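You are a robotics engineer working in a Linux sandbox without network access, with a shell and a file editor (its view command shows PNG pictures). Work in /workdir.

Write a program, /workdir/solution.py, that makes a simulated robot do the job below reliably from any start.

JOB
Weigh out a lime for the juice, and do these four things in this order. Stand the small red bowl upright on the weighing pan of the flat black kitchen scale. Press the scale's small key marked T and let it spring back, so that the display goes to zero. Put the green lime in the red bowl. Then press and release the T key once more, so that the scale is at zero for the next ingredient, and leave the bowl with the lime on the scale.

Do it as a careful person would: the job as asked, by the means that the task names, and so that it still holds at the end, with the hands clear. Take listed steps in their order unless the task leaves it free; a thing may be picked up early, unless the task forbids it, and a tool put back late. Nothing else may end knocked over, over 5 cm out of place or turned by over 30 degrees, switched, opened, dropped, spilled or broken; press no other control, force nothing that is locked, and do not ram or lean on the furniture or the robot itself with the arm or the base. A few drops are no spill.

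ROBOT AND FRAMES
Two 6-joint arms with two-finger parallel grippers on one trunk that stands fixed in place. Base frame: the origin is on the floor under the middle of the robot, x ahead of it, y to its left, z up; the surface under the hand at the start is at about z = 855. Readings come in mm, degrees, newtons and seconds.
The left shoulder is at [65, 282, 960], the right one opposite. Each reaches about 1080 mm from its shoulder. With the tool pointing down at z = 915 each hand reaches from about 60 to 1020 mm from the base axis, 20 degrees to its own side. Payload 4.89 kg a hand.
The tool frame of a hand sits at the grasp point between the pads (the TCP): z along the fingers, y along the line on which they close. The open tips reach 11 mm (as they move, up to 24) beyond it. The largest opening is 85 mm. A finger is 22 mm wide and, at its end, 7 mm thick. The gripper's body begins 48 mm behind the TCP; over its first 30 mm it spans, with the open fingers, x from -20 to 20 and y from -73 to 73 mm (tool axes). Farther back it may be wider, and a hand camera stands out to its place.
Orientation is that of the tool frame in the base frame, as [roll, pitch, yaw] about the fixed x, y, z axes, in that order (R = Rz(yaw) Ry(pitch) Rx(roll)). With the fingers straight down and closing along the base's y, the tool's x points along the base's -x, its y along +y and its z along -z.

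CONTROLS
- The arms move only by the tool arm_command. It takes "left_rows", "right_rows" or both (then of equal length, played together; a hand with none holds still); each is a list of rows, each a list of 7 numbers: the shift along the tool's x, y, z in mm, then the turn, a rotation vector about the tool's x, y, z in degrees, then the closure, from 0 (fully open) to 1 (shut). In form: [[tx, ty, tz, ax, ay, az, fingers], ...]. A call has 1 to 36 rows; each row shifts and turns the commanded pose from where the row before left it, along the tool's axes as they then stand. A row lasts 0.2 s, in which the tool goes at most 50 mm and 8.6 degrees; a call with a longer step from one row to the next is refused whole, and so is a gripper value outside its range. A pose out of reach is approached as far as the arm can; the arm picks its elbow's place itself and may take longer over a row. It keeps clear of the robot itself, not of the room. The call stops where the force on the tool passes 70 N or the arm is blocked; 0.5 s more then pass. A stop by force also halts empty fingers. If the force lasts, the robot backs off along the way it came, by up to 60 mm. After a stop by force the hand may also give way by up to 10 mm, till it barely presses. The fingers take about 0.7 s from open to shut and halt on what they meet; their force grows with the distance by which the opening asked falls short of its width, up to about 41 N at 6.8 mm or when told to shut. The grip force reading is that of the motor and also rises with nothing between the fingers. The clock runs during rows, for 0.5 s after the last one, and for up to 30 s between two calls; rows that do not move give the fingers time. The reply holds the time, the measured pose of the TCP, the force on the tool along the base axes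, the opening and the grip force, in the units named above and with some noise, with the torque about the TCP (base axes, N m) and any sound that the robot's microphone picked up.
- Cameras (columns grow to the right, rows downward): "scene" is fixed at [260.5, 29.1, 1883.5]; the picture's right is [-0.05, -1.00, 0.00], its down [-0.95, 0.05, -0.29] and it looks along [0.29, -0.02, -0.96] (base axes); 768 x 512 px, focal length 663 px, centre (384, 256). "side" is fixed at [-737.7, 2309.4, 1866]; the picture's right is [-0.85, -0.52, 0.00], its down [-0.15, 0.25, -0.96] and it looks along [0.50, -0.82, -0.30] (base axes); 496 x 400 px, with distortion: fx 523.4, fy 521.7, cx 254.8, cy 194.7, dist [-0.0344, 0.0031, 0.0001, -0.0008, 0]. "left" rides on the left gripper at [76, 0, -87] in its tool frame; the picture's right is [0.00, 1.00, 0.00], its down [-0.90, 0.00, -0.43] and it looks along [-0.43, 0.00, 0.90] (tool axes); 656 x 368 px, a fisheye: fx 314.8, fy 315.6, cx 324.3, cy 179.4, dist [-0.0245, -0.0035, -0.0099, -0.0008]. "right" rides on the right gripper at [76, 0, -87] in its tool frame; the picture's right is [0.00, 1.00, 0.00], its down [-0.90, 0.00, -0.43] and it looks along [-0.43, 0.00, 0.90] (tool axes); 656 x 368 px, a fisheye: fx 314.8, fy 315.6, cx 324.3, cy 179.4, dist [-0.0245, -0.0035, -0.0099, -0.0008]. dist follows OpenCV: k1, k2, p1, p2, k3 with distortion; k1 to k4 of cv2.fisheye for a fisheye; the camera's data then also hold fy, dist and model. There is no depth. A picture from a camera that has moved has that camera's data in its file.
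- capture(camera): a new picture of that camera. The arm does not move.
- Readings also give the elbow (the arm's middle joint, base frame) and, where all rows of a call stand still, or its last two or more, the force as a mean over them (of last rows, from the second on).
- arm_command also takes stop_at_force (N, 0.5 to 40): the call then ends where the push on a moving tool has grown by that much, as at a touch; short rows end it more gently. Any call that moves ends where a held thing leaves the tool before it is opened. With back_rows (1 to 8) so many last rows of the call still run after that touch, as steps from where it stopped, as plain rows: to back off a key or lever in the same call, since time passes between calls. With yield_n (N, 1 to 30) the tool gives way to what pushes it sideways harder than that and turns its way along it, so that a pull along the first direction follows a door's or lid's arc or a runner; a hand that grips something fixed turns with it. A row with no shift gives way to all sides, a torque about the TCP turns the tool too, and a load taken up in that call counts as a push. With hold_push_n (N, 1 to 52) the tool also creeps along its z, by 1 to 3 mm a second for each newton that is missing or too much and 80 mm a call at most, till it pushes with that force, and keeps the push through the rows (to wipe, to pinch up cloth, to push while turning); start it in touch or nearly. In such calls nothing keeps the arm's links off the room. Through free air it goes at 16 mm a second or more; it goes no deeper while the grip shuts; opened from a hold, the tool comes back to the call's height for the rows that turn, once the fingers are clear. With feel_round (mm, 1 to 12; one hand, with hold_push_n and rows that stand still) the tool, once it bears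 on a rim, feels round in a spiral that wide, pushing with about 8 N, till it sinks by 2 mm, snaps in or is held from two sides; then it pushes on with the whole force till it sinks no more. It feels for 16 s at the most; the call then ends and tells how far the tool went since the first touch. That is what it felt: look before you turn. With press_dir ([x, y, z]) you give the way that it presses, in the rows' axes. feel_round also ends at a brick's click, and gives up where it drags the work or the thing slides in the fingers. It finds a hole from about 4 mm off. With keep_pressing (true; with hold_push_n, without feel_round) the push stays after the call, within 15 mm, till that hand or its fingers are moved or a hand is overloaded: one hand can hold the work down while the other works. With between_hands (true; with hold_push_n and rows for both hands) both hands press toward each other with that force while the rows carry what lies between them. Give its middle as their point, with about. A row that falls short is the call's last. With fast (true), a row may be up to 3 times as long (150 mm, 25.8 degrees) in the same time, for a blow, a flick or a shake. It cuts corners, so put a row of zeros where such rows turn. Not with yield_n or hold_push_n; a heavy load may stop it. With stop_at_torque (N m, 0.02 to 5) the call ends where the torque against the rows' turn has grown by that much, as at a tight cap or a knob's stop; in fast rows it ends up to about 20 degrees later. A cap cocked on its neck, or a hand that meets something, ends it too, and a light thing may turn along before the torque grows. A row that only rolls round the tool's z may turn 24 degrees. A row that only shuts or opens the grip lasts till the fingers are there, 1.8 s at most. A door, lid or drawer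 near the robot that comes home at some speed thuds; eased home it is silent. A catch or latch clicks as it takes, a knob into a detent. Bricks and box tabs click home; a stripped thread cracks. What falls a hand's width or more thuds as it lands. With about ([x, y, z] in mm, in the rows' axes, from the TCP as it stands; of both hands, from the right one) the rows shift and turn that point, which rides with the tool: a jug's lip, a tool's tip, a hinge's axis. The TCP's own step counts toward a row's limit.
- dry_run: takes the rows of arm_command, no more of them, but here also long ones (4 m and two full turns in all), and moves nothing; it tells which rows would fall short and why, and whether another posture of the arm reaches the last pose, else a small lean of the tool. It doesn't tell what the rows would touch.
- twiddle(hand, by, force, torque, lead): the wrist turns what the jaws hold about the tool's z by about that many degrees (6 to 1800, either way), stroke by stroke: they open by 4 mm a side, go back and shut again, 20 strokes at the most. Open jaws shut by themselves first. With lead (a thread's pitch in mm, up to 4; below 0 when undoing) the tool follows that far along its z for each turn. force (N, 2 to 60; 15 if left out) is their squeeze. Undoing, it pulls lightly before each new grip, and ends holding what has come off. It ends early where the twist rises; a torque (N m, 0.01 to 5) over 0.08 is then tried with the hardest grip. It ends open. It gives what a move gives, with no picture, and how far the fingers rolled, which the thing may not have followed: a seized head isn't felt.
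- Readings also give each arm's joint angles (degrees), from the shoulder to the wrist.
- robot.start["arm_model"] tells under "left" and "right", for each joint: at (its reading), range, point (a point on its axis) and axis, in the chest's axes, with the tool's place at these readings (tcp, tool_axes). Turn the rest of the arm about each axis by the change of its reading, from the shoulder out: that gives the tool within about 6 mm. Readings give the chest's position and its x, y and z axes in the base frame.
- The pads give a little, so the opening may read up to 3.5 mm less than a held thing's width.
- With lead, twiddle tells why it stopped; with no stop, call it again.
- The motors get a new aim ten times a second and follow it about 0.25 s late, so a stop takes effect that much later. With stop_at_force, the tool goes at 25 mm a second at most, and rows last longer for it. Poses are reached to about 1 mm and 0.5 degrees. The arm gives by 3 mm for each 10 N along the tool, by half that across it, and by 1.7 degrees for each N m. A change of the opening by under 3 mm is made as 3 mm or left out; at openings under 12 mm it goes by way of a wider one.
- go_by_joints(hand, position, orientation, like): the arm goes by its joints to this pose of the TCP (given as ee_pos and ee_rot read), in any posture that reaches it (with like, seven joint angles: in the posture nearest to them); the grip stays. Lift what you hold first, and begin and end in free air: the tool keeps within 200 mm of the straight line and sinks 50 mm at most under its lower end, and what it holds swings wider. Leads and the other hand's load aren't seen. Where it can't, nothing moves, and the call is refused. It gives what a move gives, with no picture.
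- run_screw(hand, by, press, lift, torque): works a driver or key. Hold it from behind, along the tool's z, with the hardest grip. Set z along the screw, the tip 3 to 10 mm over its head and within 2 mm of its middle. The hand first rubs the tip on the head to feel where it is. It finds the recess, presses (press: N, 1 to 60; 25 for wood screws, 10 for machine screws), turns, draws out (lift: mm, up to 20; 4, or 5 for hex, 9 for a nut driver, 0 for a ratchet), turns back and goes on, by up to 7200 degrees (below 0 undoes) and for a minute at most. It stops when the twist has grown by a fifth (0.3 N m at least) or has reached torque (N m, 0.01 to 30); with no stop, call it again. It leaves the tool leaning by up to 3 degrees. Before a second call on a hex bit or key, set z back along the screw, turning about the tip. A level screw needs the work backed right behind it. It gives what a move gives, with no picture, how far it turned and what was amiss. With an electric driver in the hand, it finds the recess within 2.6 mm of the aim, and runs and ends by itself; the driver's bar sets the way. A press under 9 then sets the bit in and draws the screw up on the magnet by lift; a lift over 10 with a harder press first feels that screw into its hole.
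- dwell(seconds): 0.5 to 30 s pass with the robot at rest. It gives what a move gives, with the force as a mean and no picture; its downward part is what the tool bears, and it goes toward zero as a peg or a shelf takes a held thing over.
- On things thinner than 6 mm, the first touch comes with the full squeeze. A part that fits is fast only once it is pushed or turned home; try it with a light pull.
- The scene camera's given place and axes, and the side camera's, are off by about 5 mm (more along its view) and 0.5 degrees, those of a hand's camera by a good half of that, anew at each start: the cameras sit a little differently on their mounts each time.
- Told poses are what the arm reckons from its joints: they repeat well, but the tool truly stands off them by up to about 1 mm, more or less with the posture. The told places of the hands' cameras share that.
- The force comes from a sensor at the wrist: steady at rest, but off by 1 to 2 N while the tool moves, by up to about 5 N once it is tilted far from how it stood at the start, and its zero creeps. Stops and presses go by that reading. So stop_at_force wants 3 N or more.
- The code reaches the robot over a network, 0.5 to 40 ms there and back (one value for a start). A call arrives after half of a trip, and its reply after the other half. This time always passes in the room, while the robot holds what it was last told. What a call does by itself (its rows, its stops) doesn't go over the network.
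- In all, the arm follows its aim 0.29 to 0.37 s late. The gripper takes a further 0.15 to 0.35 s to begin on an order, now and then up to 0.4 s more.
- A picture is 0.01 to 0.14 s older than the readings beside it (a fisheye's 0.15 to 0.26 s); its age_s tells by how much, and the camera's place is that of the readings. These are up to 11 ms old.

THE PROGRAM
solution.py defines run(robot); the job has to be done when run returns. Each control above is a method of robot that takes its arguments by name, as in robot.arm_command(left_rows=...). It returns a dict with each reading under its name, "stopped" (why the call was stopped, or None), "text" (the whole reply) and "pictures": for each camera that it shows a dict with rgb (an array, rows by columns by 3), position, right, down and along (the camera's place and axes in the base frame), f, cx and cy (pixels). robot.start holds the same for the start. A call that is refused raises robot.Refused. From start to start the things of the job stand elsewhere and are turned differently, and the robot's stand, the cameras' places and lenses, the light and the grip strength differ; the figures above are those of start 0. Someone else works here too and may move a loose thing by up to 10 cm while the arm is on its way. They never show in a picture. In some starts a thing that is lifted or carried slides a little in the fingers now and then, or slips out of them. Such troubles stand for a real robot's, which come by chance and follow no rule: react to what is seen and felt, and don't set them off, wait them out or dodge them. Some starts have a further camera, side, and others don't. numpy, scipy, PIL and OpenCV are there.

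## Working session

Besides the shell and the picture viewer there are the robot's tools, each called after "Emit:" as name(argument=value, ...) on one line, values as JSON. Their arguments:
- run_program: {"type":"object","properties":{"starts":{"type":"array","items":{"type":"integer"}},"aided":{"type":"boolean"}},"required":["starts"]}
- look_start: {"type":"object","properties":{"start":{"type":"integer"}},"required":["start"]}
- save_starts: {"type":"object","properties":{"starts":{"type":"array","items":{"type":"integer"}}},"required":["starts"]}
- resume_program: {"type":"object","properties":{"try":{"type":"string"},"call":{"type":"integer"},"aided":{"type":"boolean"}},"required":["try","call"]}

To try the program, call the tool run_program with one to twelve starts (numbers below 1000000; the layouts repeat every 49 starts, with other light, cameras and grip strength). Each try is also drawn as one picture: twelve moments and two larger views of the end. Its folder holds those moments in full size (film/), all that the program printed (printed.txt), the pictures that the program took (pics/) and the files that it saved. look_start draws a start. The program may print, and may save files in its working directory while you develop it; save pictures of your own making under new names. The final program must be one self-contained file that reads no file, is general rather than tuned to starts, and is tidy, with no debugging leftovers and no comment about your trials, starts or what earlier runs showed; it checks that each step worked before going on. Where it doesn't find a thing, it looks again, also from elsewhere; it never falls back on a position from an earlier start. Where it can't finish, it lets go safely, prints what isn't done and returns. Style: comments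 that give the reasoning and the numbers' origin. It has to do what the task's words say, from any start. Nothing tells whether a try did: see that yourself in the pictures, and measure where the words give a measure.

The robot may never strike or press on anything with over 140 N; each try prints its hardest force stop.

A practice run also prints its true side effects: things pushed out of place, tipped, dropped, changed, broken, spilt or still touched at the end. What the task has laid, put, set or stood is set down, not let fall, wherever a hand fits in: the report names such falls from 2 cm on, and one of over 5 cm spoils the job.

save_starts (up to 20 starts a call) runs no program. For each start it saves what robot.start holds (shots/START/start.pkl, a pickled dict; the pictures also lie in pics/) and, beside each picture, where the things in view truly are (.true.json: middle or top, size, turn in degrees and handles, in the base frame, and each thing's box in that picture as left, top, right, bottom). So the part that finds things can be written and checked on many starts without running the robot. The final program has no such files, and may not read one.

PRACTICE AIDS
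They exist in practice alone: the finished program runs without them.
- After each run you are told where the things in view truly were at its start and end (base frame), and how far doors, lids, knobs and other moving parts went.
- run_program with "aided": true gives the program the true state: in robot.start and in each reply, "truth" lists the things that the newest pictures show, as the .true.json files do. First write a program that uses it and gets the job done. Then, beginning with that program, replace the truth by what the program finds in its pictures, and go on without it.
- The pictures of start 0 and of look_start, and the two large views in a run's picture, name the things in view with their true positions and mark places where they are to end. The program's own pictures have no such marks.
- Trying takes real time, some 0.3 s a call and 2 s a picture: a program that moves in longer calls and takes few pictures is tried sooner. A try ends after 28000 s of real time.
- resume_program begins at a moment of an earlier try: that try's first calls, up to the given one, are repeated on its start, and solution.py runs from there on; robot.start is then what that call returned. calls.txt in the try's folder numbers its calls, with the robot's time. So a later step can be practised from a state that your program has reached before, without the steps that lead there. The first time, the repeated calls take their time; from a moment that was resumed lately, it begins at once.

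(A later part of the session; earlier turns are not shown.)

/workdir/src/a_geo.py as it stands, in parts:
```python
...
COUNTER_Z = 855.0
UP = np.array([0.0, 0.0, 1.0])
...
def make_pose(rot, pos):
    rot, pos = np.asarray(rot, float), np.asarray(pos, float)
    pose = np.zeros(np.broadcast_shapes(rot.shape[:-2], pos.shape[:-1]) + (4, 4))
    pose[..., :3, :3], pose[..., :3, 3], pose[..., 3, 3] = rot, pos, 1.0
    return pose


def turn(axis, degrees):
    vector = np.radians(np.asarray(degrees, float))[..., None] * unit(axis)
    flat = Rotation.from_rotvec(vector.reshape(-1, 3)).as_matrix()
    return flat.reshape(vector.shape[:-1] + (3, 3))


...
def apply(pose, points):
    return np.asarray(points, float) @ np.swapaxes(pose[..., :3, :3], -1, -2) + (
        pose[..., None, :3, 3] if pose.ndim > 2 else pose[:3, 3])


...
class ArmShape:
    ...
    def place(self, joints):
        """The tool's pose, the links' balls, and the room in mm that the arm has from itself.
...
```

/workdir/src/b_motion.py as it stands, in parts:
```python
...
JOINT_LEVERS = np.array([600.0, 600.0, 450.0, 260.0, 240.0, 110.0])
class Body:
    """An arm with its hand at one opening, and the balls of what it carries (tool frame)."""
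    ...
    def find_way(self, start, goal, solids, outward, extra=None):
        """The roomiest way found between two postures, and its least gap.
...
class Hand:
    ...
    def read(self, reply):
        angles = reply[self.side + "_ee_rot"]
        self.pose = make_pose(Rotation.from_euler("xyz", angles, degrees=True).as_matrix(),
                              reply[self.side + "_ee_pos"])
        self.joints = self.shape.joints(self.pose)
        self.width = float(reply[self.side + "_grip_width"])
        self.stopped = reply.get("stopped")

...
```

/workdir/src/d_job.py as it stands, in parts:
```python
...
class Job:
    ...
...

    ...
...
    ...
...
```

```bash
cd /workdir; cat src/d_job.py; cat fake.py
```

```text
# ---------------------------------------------------------------------------
# The job
# ---------------------------------------------------------------------------

# The robot's own stand: the camera mast, and the plate that carries the arms.
STAND = [Post((-100, 0), 60, -100, 800), Box(np.eye(4), [-200, -550, 0], [170, 550, 800])]
PINCH_OPENING, LIME_OPENING = 22.0, 58.0
WALL_SLOPE = 57.0
SCALE_HEIGHT = 18.0
KEY = np.array([-104.0, -55.0, 21.0])


class GiveUp(Exception):
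    """The job can't be carried on; the text says why."""


def grid(*axes):
    return np.array(list(itertools.product(*axes)), float)


def bowl_balls(pose):
    rings = []
    for radius, height, count in ((46, 27, 18), (36, 15, 10), (21, 5, 8)):
        angle = np.linspace(0, 2 * np.pi, count, endpoint=False)
        points = np.stack([radius * np.cos(angle), radius * np.sin(angle), np.full(count, height)], -1)
        rings.append(np.column_stack([apply(pose, points), np.full(count, 5.0)]))
    return rings


def rim_pinch(bowl, choice):
    """Tool poses that pinch the bowl's wall, and where the bowl will then sit in the tool frame.

    A choice holds: the place on the rim (degrees), the slope of the pads, the tool's slant
    within their plane, the side that the camera is on (+-1), and how far (mm) the tips go
    past the point of contact.
    """
    around, slope, slant = np.radians(choice[:, :3].T)[..., None]
    radial = np.hstack([np.cos(around), np.sin(around), 0 * around])
    tangent = np.cross(UP, radial)
    z = np.cos(slant) * (-np.cos(slope) * radial - np.sin(slope) * UP) + np.sin(slant) * tangent
    y = choice[:, 3:4] * (np.sin(slope) * radial - np.cos(slope) * UP)
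    contact = bowl[:3, 3] + 45.5 * radial + 25 * UP
    tools = make_pose(np.stack([np.cross(y, z), y, z], -1), contact + (choice[:, 4:5] - tip_reach(4)) * z)
    # Pads flatter than the wall tip the bowl's far side up as they close.
    tipped = turn(tangent, WALL_SLOPE - choice[:, 1])
    gripped = make_pose(tipped, contact + (tipped @ (bowl[:3, 3] - contact)[..., None])[..., 0])
    return tools, np.linalg.inv(tools) @ gripped


class Job:
    def __init__(self, robot):
        self.robot = robot
        self.hands = [Hand(robot, "left"), Hand(robot, "right")]
        self.kitchen = Kitchen(robot)
        self.kitchen.hands = self.hands
        self.surveyed = False
        self.resting = set()

    # -- getting about -------------------------------------------------------

    @property
    def outward(self):
        return -self.kitchen.frame[:3, 0]

    @property
    def facing(self):
        return math.degrees(math.atan2(self.kitchen.frame[1, 0], self.kitchen.frame[0, 0]))

    def other(self, hand):
        return self.hands[hand is self.hands[0]]

    def solids(self, hand, without=(), alone=False):
        solids = self.kitchen.solids(without, self.surveyed) + STAND
        if not alone:
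            other = self.other(hand)
            pose, centres, radii, _ = other.shape.place(other.joints)
            solids.append(Balls([*centres[::2], *apply(pose, [(0, 0, -150), (15, 0, -70)])],
                                [*radii[::2] + 15, 60, 105]))
        return solids

    def plan(self, hand, goal, without=(), extra=None):
        return hand.body().find_way(hand.joints, hand.shape.joints(goal), self.solids(hand, without),
                                    self.outward, extra)

    def follow(self, hand, way, without=()):
        self.resting.discard(hand)
        done = hand.follow(way, self.solids(hand, without))
        if not done:
            print("  stopped", hand.side, hand.stopped)
        return done

    def travel(self, hand, goal, without=(), extra=None):
        way, gap = self.plan(hand, goal, without, extra)
        print(f"  travel {hand.side} gap {gap:.1f} len {way_steps(way).sum():.0f}")
        start_gap = hand.body().gap(hand.joints, self.solids(hand, without))
        return gap > min(2, start_gap - 2) and self.follow(hand, way, without)

    def rest(self, hand):
        """Parks a hand clear of the counter, and of the other arm's way to the things of the job."""
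        if hand in self.resting:
            return
        choice = grid(range(-90, 91, 10), (330, 400, 470))
        poses = flat_pose(*hand.shape.base[:2], choice[:, 0]) @ make_pose(
            tool_rotation(0, 0, 0), np.column_stack([choice[:, 1], np.full((len(choice), 2), (0, 1130))]))
        joints = hand.shape.joints(poses)
        _, centres, _, _ = hand.shape.place(joints)
        ends = [self.kitchen.poses[name][:2, 3] for name in ("scale", "bowl", "lime") if name in self.kitchen.poses]
        lanes = np.concatenate([np.linspace(self.other(hand).shape.base[:2], end, 10) for end in ends])
        apart = np.linalg.norm(centres[:, 6:, None, :2] - lanes, axis=-1).min((1, 2))
        score = (np.minimum(apart, 330) + 10 * np.minimum(hand.body().gap(joints, self.solids(hand)), 60)
                 - 0.1 * np.linalg.norm((joints - hand.joints) * JOINT_LEVERS, axis=1))
        if not self.travel(hand, poses[np.argmax(score)]):
            raise GiveUp(f"the {hand.side} arm can't be moved out of the way")
        self.resting.add(hand)

    # -- looking -------------------------------------------------------------

    def snap(self, hand):
        reply = self.robot.capture(camera=hand.side)
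        hand.read(reply)
        self.kitchen.add(reply, hand)

    def viewpoint(self, hand, target, heading, dip, distance, without=()):
        """The best pose from which the hand's camera sees a point, and its cost."""
        choice = grid(range(-90, 91, 15), range(-10, 61, 10), (0, -45, 45, -90, 90), (0.8, 1, 1.25))
        rots = tool_rotation(self.facing + choice[:, 0], choice[:, 1], choice[:, 2])
        # 6 degrees off the camera's axis, the target is in the middle of what the fingers leave free.
        sight = rots @ hand.mount[:3, :3] @ unit([0, -0.1, 1])
        eyes = target - distance * choice[:, 3:] * sight
        poses = make_pose(rots, eyes - rots @ hand.mount[:3, 3])
        joints = hand.shape.joints(poses)
        gaps = hand.body().gap(joints, self.solids(hand, alone=True))
        wanted = turn(UP, self.facing + heading) @ turn([0, 1, 0], dip) @ [1, 0, 0]
        cost = (np.degrees(np.arccos(np.clip(sight @ wanted, -1, 1))) + 0.15 * np.abs(choice[:, 2])
                + 40 * np.abs(choice[:, 3] - 1) + 3 * np.maximum(28 - gaps, 0) + 1000 * (gaps < 12)
                + 0.008 * np.linalg.norm((joints - hand.joints) * JOINT_LEVERS, axis=1))
        if self.surveyed:
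            marks = target + grid((-35, 35), (-35, 35), (10,))
            rays = marks[:, None] + np.linspace(0.1, 1, 12)[:, None] * (eyes[:, None, None] - marks[:, None])
            hidden = np.any([solid.distance(rays) < 0 for solid in self.kitchen.solids(without)], 0)
            cost += 25 * hidden.any(-1).sum(-1)
        return poses[np.argmin(cost)], cost.min()

    def look(self, target, heading=0, dip=50, distance=300, hands=None, without=()):
        """Takes a picture of a point with the hand that sees it best; returns that hand."""
        options = [(hand, *self.viewpoint(hand, target, heading, dip, distance, without))
                   for hand in hands or self.hands]
        for hand, pose, cost in sorted(options, key=lambda option: option[2]):
            print(f" look {hand.side} cost {cost:.0f}")
            if cost > 500:
                break
            if hand.body().gap_at(pose, self.solids(hand)[-1:]) < 60:
                self.rest(self.other(hand))
            if self.travel(hand, pose):
                self.snap(hand)
                return hand
        return None

    def survey(self):
        frame = self.kitchen.frame
        for hand in self.hands:
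            depth = (hand.pose[:3, 3] - frame[:3, 3]) @ frame[:3, 0]
            if depth > -70:
                drawn = between(hand.pose, shifted(hand.pose, (depth + 70) * self.outward), 10.0, 5.0)
                usable = int(np.cumprod(hand.shape.place(hand.shape.joints(drawn))[3] > 30).sum())
                if usable:
                    hand.slide(drawn[usable - 1], 20.0)
        for along in (50, 430, 720):
            self.look(apply(frame, [200, along, 30]), dip=38, distance=480)
        self.surveyed = True

    # -- the bowl ------------------------------------------------------------

    def pinches(self, hand):
        """The best rim pinches of different kinds for a hand, as (score, choice), best first."""
        bowl, body, solids = self.kitchen.poses["bowl"], hand.body(PINCH_OPENING), self.solids(hand, alone=True)

        def rate(choice):
            joints = hand.shape.joints(rim_pinch(bowl, choice)[0])
            gap = hand.shape.place(joints)[3]
            gap[gap > 0] = body.gap(joints[gap > 0], solids)
            return (np.minimum(gap, 15) + 0.2 * np.minimum(gap, 22) + 0.12 * (choice[:, 1] - WALL_SLOPE)
                    - 0.0007 * choice[:, 2] ** 2 + 0.3 * choice[:, 4] - 0.4 * np.abs(joints[:, 4] - np.pi / 2))

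        choice = grid(range(0, 360, 8), (33, 41, 49, WALL_SLOPE), range(-56, 57, 8), (-1, 1), (7,))
        scores, found, random = rate(choice), [], np.random.default_rng(0)
        while len(found) < 4 and scores.max() > -12:
            best = choice[np.argmax(scores)]
            scores[(choice[:, 3] == best[3]) & (np.abs((choice[:, 0] - best[0] + 180) % 360 - 180) < 30)] = -math.inf
            for spread in (1.0, 0.5, 0.25):
                near = np.vstack([best, best + spread * random.normal(size=(120, 5)) * (4, 4, 4, 0, 2)])
                near = np.clip(near, (-999, 30, -58, -1, 4), (999, WALL_SLOPE, 58, 1, 10))
                rating = rate(near)
                best = near[np.argmax(rating)]
            found.append((rating.max(), best))
        return sorted(found, key=lambda pair: -pair[0])

    def carrying_cost(self, held, rest_height):
        """Keeps a carried thing level, low, and above the counter, where a slip does little harm."""
        frame = self.kitchen.frame

        def cost(tools):
            thing = tools @ held
            depth = (thing[..., :3, 3] - frame[:3, 3]) @ frame[:3, 0]
            height = thing[..., 2, 3] - COUNTER_Z - rest_height
            return (100 * (1 - thing[..., 2, 2]) + np.maximum(height - 10, 0) ** 2 / 250
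                    + np.maximum(75 - depth, 0) ** 2 / 40)
        return cost

    def carry_way(self, hand, start, held, load, spots, name, rest_height=0.0, alone=False):
        """A way that takes a held thing to hover upright at one of the spots, turned as suits the arm."""
        body, solids = Body(hand.shape, hand.width if hand.load else 4, load), self.solids(hand, (name,), alone)
        choice = grid(range(len(spots)), range(0, 360, 10))
        where = np.asarray(spots)[choice[:, 0].astype(int)]
        joints = hand.shape.joints(make_pose(turn(UP, choice[:, 1]), where) @ np.linalg.inv(held))
        gaps = np.minimum(body.gap(joints, solids), Body(hand.shape, 60).gap(joints, solids) + 6)
        score = np.minimum(gaps, 20) - 0.008 * np.linalg.norm((joints - start) * JOINT_LEVERS, axis=1)
        best = np.argmax(np.where(gaps > 4, score, -math.inf))
        if gaps[best] <= 4:
            return None, -math.inf
        cost = self.carrying_cost(held, rest_height)
        way, gap = body.find_way(start, joints[best], solids, self.outward, cost)
        worst = cost(hand.shape.place(way)[0]).max()
        print(f"  carry {name} {hand.side} end {gaps[best]:.1f} gap {gap:.1f} worst {worst:.0f}")
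        return way, gap - 0.1 * max(worst - 80, 0)

    def open_spots(self):
        """Places on the bare counter with room for the bowl, from where another grip may be had."""
        points = apply(self.kitchen.frame, grid(range(85, 300, 15), range(-300, 1200, 15), (18,)))
        room = np.min([solid.distance(points) for solid in self.kitchen.solids(("bowl",))[1:]], 0)
        points = points[room > 75]
        away = np.linalg.norm(points - self.kitchen.poses["bowl"][:3, 3], axis=1)
        worth = np.minimum(room[room > 75], 110) - 0.1 * away - 1000 * (away < 80)
        return points[np.argsort(-worth)[:12]] - 3 * UP

    def bowl_way(self, hand, start, held, alone=False):
        """The way for a held bowl to the pan or else to a spot on the counter, its gap, and which it is."""
        load = bowl_balls(held)
        pan = self.kitchen.poses["scale"][:3, 3] + (SCALE_HEIGHT + 15) * UP
        way, gap = self.carry_way(hand, start, held, load, [pan], "bowl", alone=alone)
        if gap < 3:
            aside, aside_gap = self.carry_way(hand, start, held, load, self.open_spots(), "bowl", alone=alone)
            if aside_gap > gap + 1:
                return aside, aside_gap, False
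        return way, gap, True

    def choose_pinch(self):
        """The hand and rim pinch that leave most room, going in and coming out."""
        options = sorted(((score, choice, hand) for hand in self.hands for score, choice in self.pinches(hand)),
                         key=lambda option: -option[0])
        best = None, None, 0.0
        for score, choice, hand in options[:5]:
            tool, held = (part[0] for part in rim_pinch(self.kitchen.poses["bowl"], choice[None]))
            body, solids = hand.body(PINCH_OPENING), self.solids(hand, alone=True)
            gap = body.gap_at(tool, solids)
            print(f" pinch {hand.side} {choice.round()} score {score:.1f} gap {gap:.1f}")
            if gap <= max(best[2], 1):
                continue
            gap = min(gap, body.find_way(hand.joints, hand.shape.joints(tool), solids, self.outward)[1])
            if gap <= max(best[2], 1):
                continue
            _, out, direct = self.bowl_way(hand, hand.shape.joints(shifted(tool, 8 * UP)), held, alone=True)
            worth = min(gap, out + 2) * (1 if direct else 0.5)
            if worth > best[2]:
                best = hand, choice, worth
            if worth > 8:
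                break
        return best[:2]

    def approach(self, hand, name, goal_for, stops):
        """Goes to a grasp, looking again at the given distances from it. False if the thing has gone."""
        planned = self.kitchen.poses[name][:3, 3].copy()
        for stop in (*stops, 0):
            goal = goal_for(self.kitchen.poses[name])
            way, gap = self.plan(hand, goal)
            print(f"  approach {stop} gap {gap:.1f}")
            if gap < 0.5:
                return False
            left = np.linalg.norm(hand.shape.place(way)[0][:, :3, 3] - goal[:3, 3], axis=1)
            last = max(np.flatnonzero(left >= stop), default=0)
            if last and not self.follow(hand, way[:last + 1]):
                return False
            if stop:
                self.snap(hand)
                if name not in self.kitchen.poses or np.linalg.norm(self.kitchen.poses[name][:3, 3] - planned) > 10:
                    return False
        return True

    def set_down(self, hand, hover):
        """Lowers a held thing till it bears on something; False if nothing was felt."""
        hand.slide(shifted(hand.pose, -(hover - 9) * UP), 4.0, stop_at_force=4.0)
        if not hand.stopped:
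            hand.slide(shifted(hand.pose, -24 * UP), 1.0, stop_at_force=3.5)
        print("  set down", hand.stopped, hand.pose[:3, 3])
        return bool(hand.stopped)

    def move_bowl(self):
        """One go at the bowl: to the pan if that can be, else out to the open counter."""
        self.look(self.kitchen.poses["bowl"][:3, 3] + 15 * UP, dip=35, distance=330, without=("bowl",))
        hand, choice = self.choose_pinch()
        if hand is None:
            raise GiveUp("there is no room to grip the bowl")
        self.rest(self.other(hand))
        hand.set_opening(PINCH_OPENING)
        if not self.approach(hand, "bowl", lambda bowl: rim_pinch(bowl, choice[None])[0][0], (220, 45)):
            return
        held = rim_pinch(self.kitchen.poses["bowl"], choice[None])[1][0]
        hand.set_opening(0)
        print("  gripped", hand.width)
        hand.load = bowl_balls(held)
        hand.slide(shifted(hand.pose, 8 * UP), 3.0)
        self.snap(hand)
        print("  predicted", apply(hand.pose @ held, [0, 0, 15.5]).round(), math.degrees(math.acos((hand.pose @ held)[2, 2])))
        way, gap, _ = self.bowl_way(hand, hand.joints, held)
        if self.follow(hand, way, ("bowl",)):
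            self.snap(hand)
            print("  predicted", apply(hand.pose @ held, [0, 0, 15.5]).round(), math.degrees(math.acos((hand.pose @ held)[2, 2])), hand.width)
            self.set_down(hand, 15)
        hand.set_opening(PINCH_OPENING)
        hand.load = []
        hand.slide(shifted(hand.pose, -25 * hand.pose[:3, 2]), 5.0)
        self.snap(hand)

    def bowl_on_pan(self):
        offset = self.kitchen.poses["bowl"][:3, 3] - self.kitchen.poses["scale"][:3, 3]
        return np.hypot(*offset[:2]) < 20

    # -- the key -------------------------------------------------------------

    def best_of(self, rots, tips, width, without, cost):
        """The hand and tool pose with most room among those that put the finger tips at a point."""
        poses = make_pose(rots, tips - tip_reach(width) * rots[:, :, 2])
        options = []
        for hand in self.hands:
            joints = hand.shape.joints(poses)
            gaps = hand.body(width).gap(joints, self.solids(hand, without, alone=True))
            score = (np.minimum(gaps, 14) + 0.3 * np.minimum(gaps, 30) - cost - 1000 * (gaps < 3)
                     - 0.003 * np.linalg.norm((joints - hand.joints) * JOINT_LEVERS, axis=1))
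            options.append((score.max(), hand, int(np.argmax(score))))
        score, hand, index = max(options, key=lambda option: option[0])
        print(f" best {hand.side} {score:.1f}")
        return (hand, poses[index]) if score > -500 else (None, None)

    def press_key(self, force):
        choice = grid(range(-90, 91, 30), (0, 10, 20), range(-90, 91, 30))
        rots = tool_rotation(self.facing + choice[:, 0], choice[:, 1], choice[:, 2])
        hand, pose = self.best_of(rots, apply(self.kitchen.poses["scale"], KEY), 0, ("scale",),
                                  0.6 * choice[:, 1] + 0.05 * np.abs(choice[:, 0] - choice[:, 2]))
        self.rest(self.other(hand))
        hand.set_opening(0)
        rot = pose[:3, :3]

        def above(height):
            return make_pose(rot, apply(self.kitchen.poses["scale"], KEY) + height * UP - tip_reach(0) * rot[:, 2])

        self.travel(hand, above(50))
        self.snap(hand)
        hand.slide(above(7), 10.0)
        down = between(hand.pose, above(-9), 1.0, 1.0)
        hand.send([*down, shifted(down[-1], 6 * UP), shifted(down[-1], 16 * UP)], stop_at_force=force, back_rows=2)
        print("  pressed", hand.stopped)
        hand.slide(above(50), 15.0)
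        self.snap(hand)

    # -- the lime ------------------------------------------------------------

    def move_lime(self):
        choice = grid(range(-90, 91, 30), (0, 12, 24, 36), range(-180, 180, 15))
        rots = tool_rotation(self.facing + choice[:, 0], choice[:, 1], choice[:, 2])
        past = 9.0 - tip_reach(39) + tip_reach(LIME_OPENING)
        hand, pose = self.best_of(rots, self.kitchen.poses["lime"][:3, 3] + past * rots[:, :, 2], LIME_OPENING,
                                  ("lime",), 0.15 * choice[:, 1] + 40 * np.abs(rots[:, 2, 1]))
        self.rest(self.other(hand))
        hand.set_opening(LIME_OPENING)
        offset = pose[:3, 3] - self.kitchen.poses["lime"][:3, 3]
        if not self.approach(hand, "lime", lambda lime: make_pose(pose[:3, :3], lime[:3, 3] + offset), (60,)):
            return
        held = np.linalg.inv(hand.pose) @ self.kitchen.poses["lime"]
        hand.set_opening(33)
        print("  gripped", hand.width)
        hand.load = [np.array([[*held[:3, 3], 21.0]])]
        hand.slide(shifted(hand.pose, 8 * UP), 3.0)
        self.snap(hand)
        spot = self.kitchen.poses["bowl"][:3, 3] + (4 + 21 + 15) * UP
        way, gap = self.carry_way(hand, hand.joints, held, hand.load, [spot], "lime", 21.0)
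        if self.follow(hand, way, ("lime",)):
            self.snap(hand)
            self.set_down(hand, 15)
        hand.set_opening(50)
        hand.load = []
        hand.slide(shifted(hand.pose, -50 * hand.pose[:3, 2]), 8.0)
        self.snap(hand)

    def lime_in_bowl(self):
        return np.hypot(*(self.kitchen.poses["lime"] - self.kitchen.poses["bowl"])[:2, 3]) < 25


def run(robot):
    job = Job(robot)
    job.survey()
    for _ in range(4):
        if not job.bowl_on_pan():
            job.move_bowl()
    job.press_key(6.0)
    for _ in range(4):
        if not job.lime_in_bowl():
            job.move_lime()
    job.press_key(6.0)
    for hand in job.hands:
        job.rest(hand)
# kinematic stand-in for the robot (truth only), to test the planning offline
import os,sys,time; os.environ['OMP_NUM_THREADS']='1'; os.environ['OPENBLAS_NUM_THREADS']='1'
from common import load,truth
src=open('solution.py').read().replace("pickle.dump(self.views,open('views.pkl','wb'))","pass"); exec(src)
class Fake:
    def __init__(s,i):
        s.start=load(i); T=truth(i); s.T={n:T[n][0] for n in ('dip bowl','lime','kitchen scale pan')}; s.start['truth']=list(s.T.values())
        s.P={h:make_pose(Rotation.from_euler('xyz',s.start[h+'_ee_rot'],degrees=True).as_matrix(),s.start[h+'_ee_pos']) for h in ('left','right')}; s.w={'left':85,'right':85}; s.held=None; s.rows=0; s.calls=0
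    def reply(s,st=None):
        r={'stopped':st,'truth':list(s.T.values()),'pictures':{'left':None,'right':None}}
        for h in s.P: r[h+'_ee_pos']=s.P[h][:3,3]; r[h+'_ee_rot']=Rotation.from_matrix(s.P[h][:3,:3]).as_euler('xyz',degrees=True); r[h+'_grip_width']=s.w[h]
        return r
    def capture(s,camera): return s.reply()
    def arm_command(s,left_rows=None,right_rows=None,**o):
        h='left' if left_rows else 'right'; s.calls+=1; st=None
        assert len(left_rows or right_rows)<=36
        for r in left_rows or right_rows:
            assert np.linalg.norm(r[:3])<=50 and np.linalg.norm(r[3:6])<=8.6,r
            s.rows+=1; s.P[h]=s.P[h]@make_pose(Rotation.from_rotvec(r[3:6],degrees=True).as_matrix(),r[:3]); w=85*(1-r[6])
            if w<s.w[h]-1 and not s.held:
                for n,d in (('dip bowl',70),('lime',25)):
                    if np.linalg.norm(s.P[h][:3,3]-s.T[n]['centre'])<d and w<35 and not s.held and (n=='lime')==(w>5): s.held=n,h,apply(np.linalg.inv(s.P[h]),s.T[n]['centre'])
            if w>s.w[h]+1 and s.held:
                n=s.held[0]; t=s.T[n]; on=np.hypot(*(np.array(t['centre'])-s.T['kitchen scale pan']['top'])[:2])<60
                t['centre']=[*t['centre'][:2],(871 if n=='dip bowl' else 876+4*on)+18*on]; t['foot_top_z']=[855+18*on,0]; s.held=None
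            s.w[h]=w
            if s.held and s.held[1]==h:
                s.T[s.held[0]]['centre']=apply(s.P[h],s.held[2]).round().tolist()
        return s.reply(st)
for i in map(int,sys.argv[1:]):
    f=Fake(i); t=time.time(); print('=====',i)
    try: run(f)
    except GiveUp as e: print('GIVEUP',e)
    print('done',i,f.rows,'rows',f.calls,'calls',round(time.time()-t),'s')
```

```bash
cd /workdir; cat > build.sh <<'E'
#!/bin/sh
cd /workdir
cat src/a_geo.py src/b_motion.py ${1:-src/x_stub.py} src/d_job.py > solution.py
E
chmod +x build.sh; ./build.sh; time python3 fake.py 0 2>&1 | tail -50; cat common.py
```

```text
 look left cost 5
  travel left gap 24.1 len 410
   see left [('dip bowl', [825.0, 370.0, 871.0], 0), ('lime', [627.0, -156.0, 876.0], 0)]
 look left cost 8
  travel left gap 39.0 len 736
   see left [('dip bowl', [825.0, 370.0, 871.0], 0), ('lime', [627.0, -156.0, 876.0], 0)]
 look left cost 18
  travel left gap 16.0 len 436
   see left [('dip bowl', [825.0, 370.0, 871.0], 0), ('lime', [627.0, -156.0, 876.0], 0)]
 pinch left [231.  57.  18.  -1.   9.] score 20.3 gap 15.0
  carry bowl left end 22.0 gap 13.3 worst 40
  travel right gap 16.0 len 516
  approach 220 gap 15.0
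   see left [('dip bowl', [825.0, 370.0, 871.0], 0), ('lime', [627.0, -156.0, 876.0], 0)]
  approach 45 gap 15.0
   see left [('dip bowl', [825.0, 370.0, 871.0], 0), ('lime', [627.0, -156.0, 876.0], 0)]
  approach 0 gap 15.0
  gripped 0.0
   see left [('dip bowl', [825.0, 370.0, 879.0], 0), ('lime', [627.0, -156.0, 876.0], 0)]
  predicted [825. 370. 879.] 1.2074182697257333e-06
  carry bowl left end 22.0 gap 11.4 worst 40
   see left [('dip bowl', [648.0, -280.0, 904.0], 0), ('lime', [627.0, -156.0, 876.0], 0)]
  predicted [ 648. -280.  904.] 1.7075472925031877e-06 0.0
  set down None [ 609.51123891 -242.53921167  895.30477669]
   see left [('dip bowl', [648.0, -280.0, np.int64(889)], 0), ('lime', [627.0, -156.0, 876.0], 0)]
 best right 21.0
  travel left gap 10.9 len 679
  travel right gap 27.2 len 518
   see right [('dip bowl', [648.0, -280.0, np.int64(889)], 0), ('lime', [627.0, -156.0, 876.0], 0)]
  pressed None
   see right [('dip bowl', [648.0, -280.0, np.int64(889)], 0), ('lime', [627.0, -156.0, 876.0], 0)]
 best right 19.8
  approach 60 gap 13.4
   see right [('dip bowl', [648.0, -280.0, np.int64(889)], 0), ('lime', [627.0, -156.0, 876.0], 0)]
  approach 0 gap 13.5
  gripped 32.99999999999999
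   see right [('dip bowl', [648.0, -280.0, np.int64(889)], 0), ('lime', [627.0, -156.0, 884.0], 0)]
Traceback (most recent call last):
  File "/workdir/fake.py", line 32, in <module>
    try: run(f)
         ~~~^^^
  File "<string>", line 933, in run
  File "<string>", line 912, in move_lime
  File "<string>", line 613, in follow
  File "<string>", line 452, in follow
  File "<string>", line 403, in resample
  File "<string>", line 399, in way_steps
ValueError: diff requires input that is at least one dimensional
import pickle,json,glob,os,numpy as np
def load(i): return pickle.load(open(f'/workdir/shots/{i}/start.pkl','rb'))
def truth(i):
    T={}
    for f in glob.glob(f'/workdir/shots/{i}/pics/*.true.json'):
        for t in json.load(open(f))['things']:
            T.setdefault(t['name'],[])
            if not any((u.get('centre')==t.get('centre') and u.get('top')==t.get('top')) for u in T[t['name']]): T[t['name']].append(t)
    return T
def kframe(i):
    T=truth(i); p=T['kitchen scale pan'][0]; a=np.radians(p['yaw']+90)
    R=np.array([[np.cos(a),-np.sin(a),0],[np.sin(a),np.cos(a),0],[0,0,1]])
    return np.array([p['top'][0],p['top'][1],0.]),R
IDS=sorted(int(x) for x in os.listdir('/workdir/shots'))
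import cv2
def project(cam,P):
    P=np.asarray(P,float); d=P-np.asarray(cam['position'])
    x=d@np.asarray(cam['right']); y=d@np.asarray(cam['down']); z=d@np.asarray(cam['along'])
    fx=cam['f']; fy=cam.get('fy',fx)
    if cam.get('model')=='fisheye':
        r=np.hypot(x,y)+1e-9; th=np.arctan2(r,z); k=cam['dist']
        td=th*(1+k[0]*th**2+k[1]*th**4+k[2]*th**6+k[3]*th**8); u=x/r*td; v=y/r*td; ok=th<1.35
    else:
        u=x/z; v=y/z; ok=z>10
        if 'dist' in cam:
            k=cam['dist']; r2=u*u+v*v; s=1+k[0]*r2+k[1]*r2**2+k[4]*r2**3; ok&=r2<2
            u,v=u*s+2*k[2]*u*v+k[3]*(r2+2*u*u), v*s+k[2]*(r2+2*v*v)+2*k[3]*u*v
    return np.stack([cam['cx']+fx*u,cam['cy']+fy*v],-1),ok
def seg(a,b,n=30): return np.linspace(a,b,n)
def circle(c,r,z,n=48):
    t=np.linspace(0,2*np.pi,n); return np.stack([c[0]+r*np.cos(t),c[1]+r*np.sin(t),0*t+z],-1)
def boxl(lo,hi):
    L=[]
    for ax in range(3):
        o=[a for a in range(3) if a!=ax]
        for i in (lo,hi):
            for j in (lo,hi):
                a=np.array(lo,float); a[o[0]]=i[o[0]]; a[o[1]]=j[o[1]]; b=a.copy(); b[ax]=hi[ax]; L.append(seg(a,b))
    return L
def draw(im,cam,lines,sc=1,col=(0,255,0)):
    for l in lines:
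        uv,ok=project(cam,l); uv=(uv+0.5)*sc-0.5
        for k in range(len(uv)-1):
            if ok[k] and ok[k+1] and np.abs(uv[k:k+2]).max()<1e4:
                cv2.line(im,tuple(int(x) for x in (uv[k]*16).round()),tuple(int(x) for x in (uv[k+1]*16).round()),col,1,cv2.LINE_AA,4)
def bgr(cam,sc=1,g=1.0):
    im=np.ascontiguousarray(cam['rgb'][:,:,::-1])
    if g!=1: im=((im/255.)**g*255).astype(np.uint8)
    return cv2.resize(im,None,fx=sc,fy=sc,interpolation=cv2.INTER_CUBIC) if sc!=1 else im
real	0m11.615s
user	0m11.177s
sys	0m0.282s
```

```bash
cd /workdir; sed -e 's/^        if gaps\[best\] <= 4:/        if gaps[best] <= 4:\n            b=np.argmax(gaps); p,c,r,room=body.balls(joints[b]); print("DBG",gaps.max(),room,[(type(s).__name__,round((s.distance(c)-r).min(),1)) for s in solids], p.round(2),held.round(2))/' -i solution.py; python3 fake.py 0 2>&1 | grep -A12 DBG
```

```text
DBG 2.2100735017908946 97.99704085039068 [('Eased', np.float64(45.0)), ('Eased', np.float64(247.3)), ('Box', np.float64(192.3)), ('Box', np.float64(88.3)), ('Box', np.float64(133.3)), ('Box', np.float64(27.7)), ('Box', np.float64(2.2)), ('Box', np.float64(953.6)), ('Post', np.float64(304.5)), ('Post', np.float64(304.0)), ('Post', np.float64(309.1)), ('Post', np.float64(336.2)), ('Post', np.float64(283.3)), ('Post', np.float64(619.9)), ('Post', np.float64(600.0)), ('Post', np.float64(513.8)), ('Post', np.float64(732.1)), ('Post', np.float64(718.7)), ('Eased', np.float64(26.0)), ('Eased', np.float64(27.5)), ('Eased', np.float64(145.6)), ('Post', np.float64(201.6)), ('Box', np.float64(98.3)), ('Balls', np.float64(278.3))] [[-9.7000e-01 -2.6000e-01  0.0000e+00  6.4800e+02]
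 [-2.6000e-01  9.7000e-01 -0.0000e+00 -2.8000e+02]
 [-0.0000e+00 -0.0000e+00 -1.0000e+00  9.2668e+02]
 [ 0.0000e+00  0.0000e+00  0.0000e+00  1.0000e+00]] [[-0.26 -0.97 -0.    0.  ]
 [-0.97  0.26 -0.    0.  ]
 [ 0.    0.   -1.   13.68]
 [ 0.    0.    0.    1.  ]]
Traceback (most recent call last):
  File "/workdir/fake.py", line 32, in <module>
    try: run(f)
         ~~~^^^
  File "<string>", line 934, in run
  File "<string>", line 913, in move_lime
```

```bash
cd /workdir; python3 - <<'E'
import re
s=open('src/d_job.py').read()
old=s[s.index("    def carrying_cost("):s.index("    def open_spots(")]
new='''    def carrying_cost(self, held, rest_height, level):
        """Keeps a carried thing level, low, and above the counter, where a slip does little harm."""
        frame = self.kitchen.frame

        def cost(tools):
            thing = tools @ held
            depth = (thing[..., :3, 3] - frame[:3, 3]) @ frame[:3, 0]
            height = thing[..., 2, 3] - COUNTER_Z - rest_height
            return (level * (1 - thing[..., 2, 2]) + np.maximum(height - 10, 0) ** 2 / 250
                    + np.maximum(75 - depth, 0) ** 2 / 40)
        return cost

    def carry_way(self, hand, start, held, load, name, goals, dislike=0.0, alone=False):
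        """A way that takes a held thing to the best of the goals (poses of the tool), and its worth."""
        is_bowl = name == "bowl"
        body = Body(hand.shape, 4 if is_bowl else 39, load)
        solids = self.solids(hand, (name,), alone)
        joints = hand.shape.joints(goals)
        gaps = np.minimum(body.gap(joints, solids), Body(hand.shape, 30 if is_bowl else 52).gap(joints, solids) + 4)
        score = np.minimum(gaps, 20) - dislike - 0.008 * np.linalg.norm((joints - start) * JOINT_LEVERS, axis=1)
        best = np.argmax(np.where(gaps > 4, score, -math.inf))
        if gaps[best] <= 4:
            return None, -math.inf
        cost = self.carrying_cost(held, 0.0 if is_bowl else 21.0, 100.0 * is_bowl)
        way, gap = body.find_way(start, joints[best], solids, self.outward, cost)
        worst = cost(hand.shape.place(way)[0]).max()
        print(f"  carry {name} {hand.side} end {gaps[best]:.1f} gap {gap:.1f} worst {worst:.0f}")
        return way, gap - 0.1 * max(worst - 80, 0)

'''
s=s.replace(old,new)
s=s.replace('''        way, gap = self.carry_way(hand, start, held, load, [pan], "bowl", alone=alone)
''','''
        def way_to(spots):
            upright = make_pose(turn(UP, np.arange(0, 360, 10))[:, None], np.asarray(spots)).reshape(-1, 4, 4)
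            return self.carry_way(hand, start, held, load, "bowl", upright @ np.linalg.inv(held), alone=alone)

        way, gap = way_to([pan])
''')
s=s.replace('''self.carry_way(hand, start, held, load, self.open_spots(), "bowl", alone=alone)''','way_to(self.open_spots())')
s=s.replace('''        way, gap = self.carry_way(hand, hand.joints, held, hand.load, [spot], "lime", 21.0)
''','''        way, gap = self.carry_way(hand, hand.joints, held, hand.load, "lime",
                                  make_pose(rots, spot - rots @ held[:3, 3]), dislike)
''')
s=s.replace('''                                  ("lime",), 0.15 * choice[:, 1] + 40 * np.abs(rots[:, 2, 1]))''','''                                  ("lime",), dislike)''')
s=s.replace('''        past = 9.0 -''','''        dislike = 0.15 * choice[:, 1] + 40 * np.abs(rots[:, 2, 1])
        past = 9.0 -''')
open('src/d_job.py','w').write(s)
E
./build.sh; (python3 fake.py 0 24 13 > /tmp/f1.txt 2>&1 & python3 fake.py 39 38 47 > /tmp/f2.txt 2>&1; wait); grep -v "see " /tmp/f1.txt | tail -120
```

```text
===== 0
 look right cost 4
  travel right gap 23.8 len 299
 look left cost 5
  travel left gap 24.1 len 410
 look left cost 8
  travel left gap 39.0 len 736
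 look left cost 18
  travel left gap 16.0 len 436
 pinch left [231.  57.  18.  -1.   9.] score 20.3 gap 15.0
  carry bowl left end 22.0 gap 13.3 worst 40
  travel right gap 16.0 len 516
  approach 220 gap 15.0
  approach 45 gap 15.0
  approach 0 gap 15.0
  gripped 0.0
  predicted [825. 370. 879.] 1.2074182697257333e-06
  carry bowl left end 22.0 gap 13.3 worst 40
  predicted [ 648. -280.  904.] 1.4787793334710982e-06 0.0
  set down None [ 609.51123891 -242.53921167  895.30477669]
 best right 21.0
  travel left gap 10.9 len 679
  travel right gap 27.2 len 518
  pressed None
 best right 19.8
  approach 60 gap 13.4
  approach 0 gap 13.5
  gripped 32.99999999999999
  carry lime right end 25.5 gap 16.0 worst 10
  set down None [ 646.57791858 -277.53688273  896.38073412]
 best right 21.6
  travel right gap 10.0 len 381
  pressed None
  travel right gap 27.2 len 753
done 0 403 rows 41 calls 11 s
===== 24
 look right cost 4
  travel right gap 16.0 len 233
 look right cost 11
  travel left gap -2.3 len 1032
  travel right gap -65.5 len 571
 look left cost 15
  travel right gap 16.0 len 364
  travel left gap 16.0 len 728
 look right cost 39
  travel left gap 16.0 len 728
  travel right gap -69.8 len 1583
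 look left cost 49
  travel left gap 16.0 len 504
 look left cost 43
  travel left gap 41.0 len 1903
 pinch left [265.  41.   8.   1.   7.] score 18.2 gap 15.1
  carry bowl left end 22.0 gap -1.1 worst 1004
  carry bowl left end 23.0 gap 15.2 worst 16
 pinch left [299.  54.  37.  -1.   6.] score 17.6 gap 14.3
  carry bowl left end 22.0 gap 13.0 worst 44
  approach 220 gap 14.3
  approach 45 gap 14.3
  approach 0 gap 14.3
  gripped 0.0
  predicted [355. 922. 881.] 3.1595719038016634
  carry bowl left end 22.0 gap 14.3 worst 46
  predicted [692. 296. 904.] 0.0 0.0
  set down None [637.81465681 289.22418716 895.30409824]
 best left 20.7
  travel left gap 12.6 len 783
  pressed None
 best left 17.2
  approach 60 gap 13.4
  approach 0 gap 13.4
  gripped 32.99999999999999
  carry lime left end 26.0 gap 16.0 worst 11
  set down None [691.         296.         896.67966768]
 best left 22.2
  travel left gap 10.3 len 148
  pressed None
  travel left gap 27.2 len 929
done 24 542 rows 43 calls 50 s
===== 13
 look right cost 4
  travel right gap 24.0 len 308
 look right cost 8
  travel right gap 52.6 len 743
 look left cost 5
  travel left gap 16.0 len 348
 look left cost 34
  travel right gap 16.0 len 547
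  travel left gap 26.0 len 541
 pinch left [241.  57.  32.   1.   4.] score 8.1 gap 6.4
  carry bowl left end 22.0 gap 4.9 worst 39
 pinch left [174.  54. -32.   1.   7.] score 4.3 gap 3.0
 pinch left [213.  57. -35.  -1.  10.] score 1.7 gap -62.0
 pinch left [261.  57.  51.  -1.   8.] score 1.0 gap 0.3
  approach 220 gap 6.4
  approach 45 gap 6.4
  approach 0 gap 6.4
  gripped 0.0
  predicted [935. 362. 879.] 1.2074182697257333e-06
  carry bowl left end 22.0 gap 4.9 worst 39
  predicted [ 698. -330.  904.] 0.0 0.0
  set down None [ 649.42513099 -302.36597837  897.43502104]
 best right 20.0
  travel left gap 9.3 len 797
  travel right gap 27.2 len 819
  pressed None
 best right 19.8
  approach 60 gap 13.8
  approach 0 gap 13.8
  gripped 32.99999999999999
  carry lime right end 26.0 gap 16.0 worst 11
  set down None [ 696.57791858 -327.53688273  896.38073412]
 best right 21.8
  travel right gap 10.0 len 293
  pressed None
  travel right gap 27.2 len 627
done 13 406 rows 42 calls 16 s
```

```bash
grep -v "see " /tmp/f2.txt | tail -120
```

```text
===== 39
 look left cost 17
Traceback (most recent call last):
  File "/workdir/fake.py", line 32, in <module>
    try: run(f)
         ~~~^^^
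  File "<string>", line 933, in run
  File "<string>", line 695, in survey
  File "<string>", line 679, in look
  File "<string>", line 634, in rest
ValueError: need at least one array to concatenate
```

```bash
cd /workdir; python3 - <<'E'
s=open('src/d_job.py').read()
s=s.replace('''        lanes = np.concatenate([np.linspace(self.other(hand).shape.base[:2], end, 10) for end in ends])''','''        ends.append(apply(self.kitchen.frame, [150, 300, 0])[:2])
        lanes = np.concatenate([np.linspace(self.other(hand).shape.base[:2], end, 10) for end in ends])''')
open('src/d_job.py','w').write(s)
E
./build.sh; (python3 fake.py 39 > /tmp/f1.txt 2>&1 & python3 fake.py 38 47 > /tmp/f2.txt 2>&1; wait); grep -v "see " /tmp/f1.txt | tail -120;  grep -v "see " /tmp/f2.txt | grep -E "=====|pinch|carry|done|GIVE"
```

```text
===== 39
 look left cost 17
  travel right gap -5.3 len 1045
  travel left gap -56.8 len 664
 look right cost 28
  travel left gap 16.0 len 313
  travel right gap 26.0 len 718
 look left cost 6
  travel left gap 16.0 len 423
 look left cost 5
  travel left gap 16.0 len 288
 look left cost 18
  travel left gap 16.0 len 382
 pinch left [148.  30.  -5.  -1.   4.] score 14.4 gap 13.7
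  carry bowl left end 23.0 gap 12.4 worst 13
 pinch left [170.  32.  20.  -1.   4.] score 14.1 gap 13.4
  carry bowl left end 22.1 gap 11.2 worst 11
 pinch left [178.  44.  38.   1.   5.] score 7.5 gap 7.2
  carry bowl left end 23.0 gap 7.2 worst 4
 pinch left [137.  30.  -6.   1.   5.] score 3.5 gap 4.5
 pinch right [96. 57.  9. -1. 10.] score 2.5 gap -55.8
  travel right gap 26.0 len 394
  approach 220 gap 13.7
  approach 45 gap 13.7
  approach 0 gap 10.0
  gripped 0.0
  predicted [ 879. -357.  900.] 26.86650322435782
  carry bowl left end 20.2 gap 12.4 worst 13
  predicted [ 706. -210.  886.] 1.2074182697257333e-06 0.0
  set down None [ 657.12778662 -238.18996136  881.8023743 ]
 look right cost 10
  travel left gap 8.7 len 1140
  travel right gap 9.7 len 682
 pinch right [186.  57.  -0.   1.  10.] score 21.1 gap 15.7
  carry bowl right end 22.0 gap 15.6 worst 50
  approach 220 gap 9.7
  approach 45 gap 9.7
  approach 0 gap 15.7
  gripped 0.0
  predicted [ 698. -214.  879.] 1.4787793334710982e-06
  carry bowl right end 22.0 gap 15.7 worst 50
  predicted [ 296. -691.  903.] 1.9090959104164224e-06 0.0
  set down None [ 332.79975587 -652.53070337  894.91293208]
 best right 20.6
  travel right gap 11.9 len 761
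  pressed None
 best right 18.4
  approach 60 gap 13.4
  approach 0 gap 13.3
  gripped 32.99999999999999
  carry lime right end 26.0 gap 16.0 worst 11
  set down None [ 296.         -691.          896.67966768]
 best right 21.6
  travel right gap 10.3 len 383
  pressed None
  travel right gap 27.2 len 967
done 39 559 rows 55 calls 29 s
===== 38
 pinch left [216.  30.  12.   1.   4.] score 10.3 gap 10.5
  carry bowl left end 22.0 gap -74.8 worst 219
  carry bowl left end 20.7 gap 10.5 worst 18
 pinch left [247.  57.  44.   1.   4.] score 9.3 gap 7.9
  carry bowl left end 22.0 gap 7.9 worst 37
 pinch left [172.  57. -29.   1.  10.] score 7.8 gap 4.6
 pinch left [ 97.  57. -30.  -1.   8.] score 1.3 gap -90.7
  carry bowl left end 22.0 gap 7.9 worst 37
  carry lime right end 26.0 gap 16.0 worst 11
done 38 442 rows 42 calls 29 s
===== 47
 pinch left [170.  57. -24.   1.   7.] score 19.8 gap 15.6
  carry bowl left end 22.0 gap 6.6 worst 37
 pinch left [197.  44.   2.   1.   8.] score 18.9 gap 15.1
  carry bowl left end 22.0 gap 14.8 worst 49
  carry bowl left end 22.0 gap 14.6 worst 48
  carry lime right end 26.0 gap 16.0 worst 10
done 47 423 rows 39 calls 27 s
```

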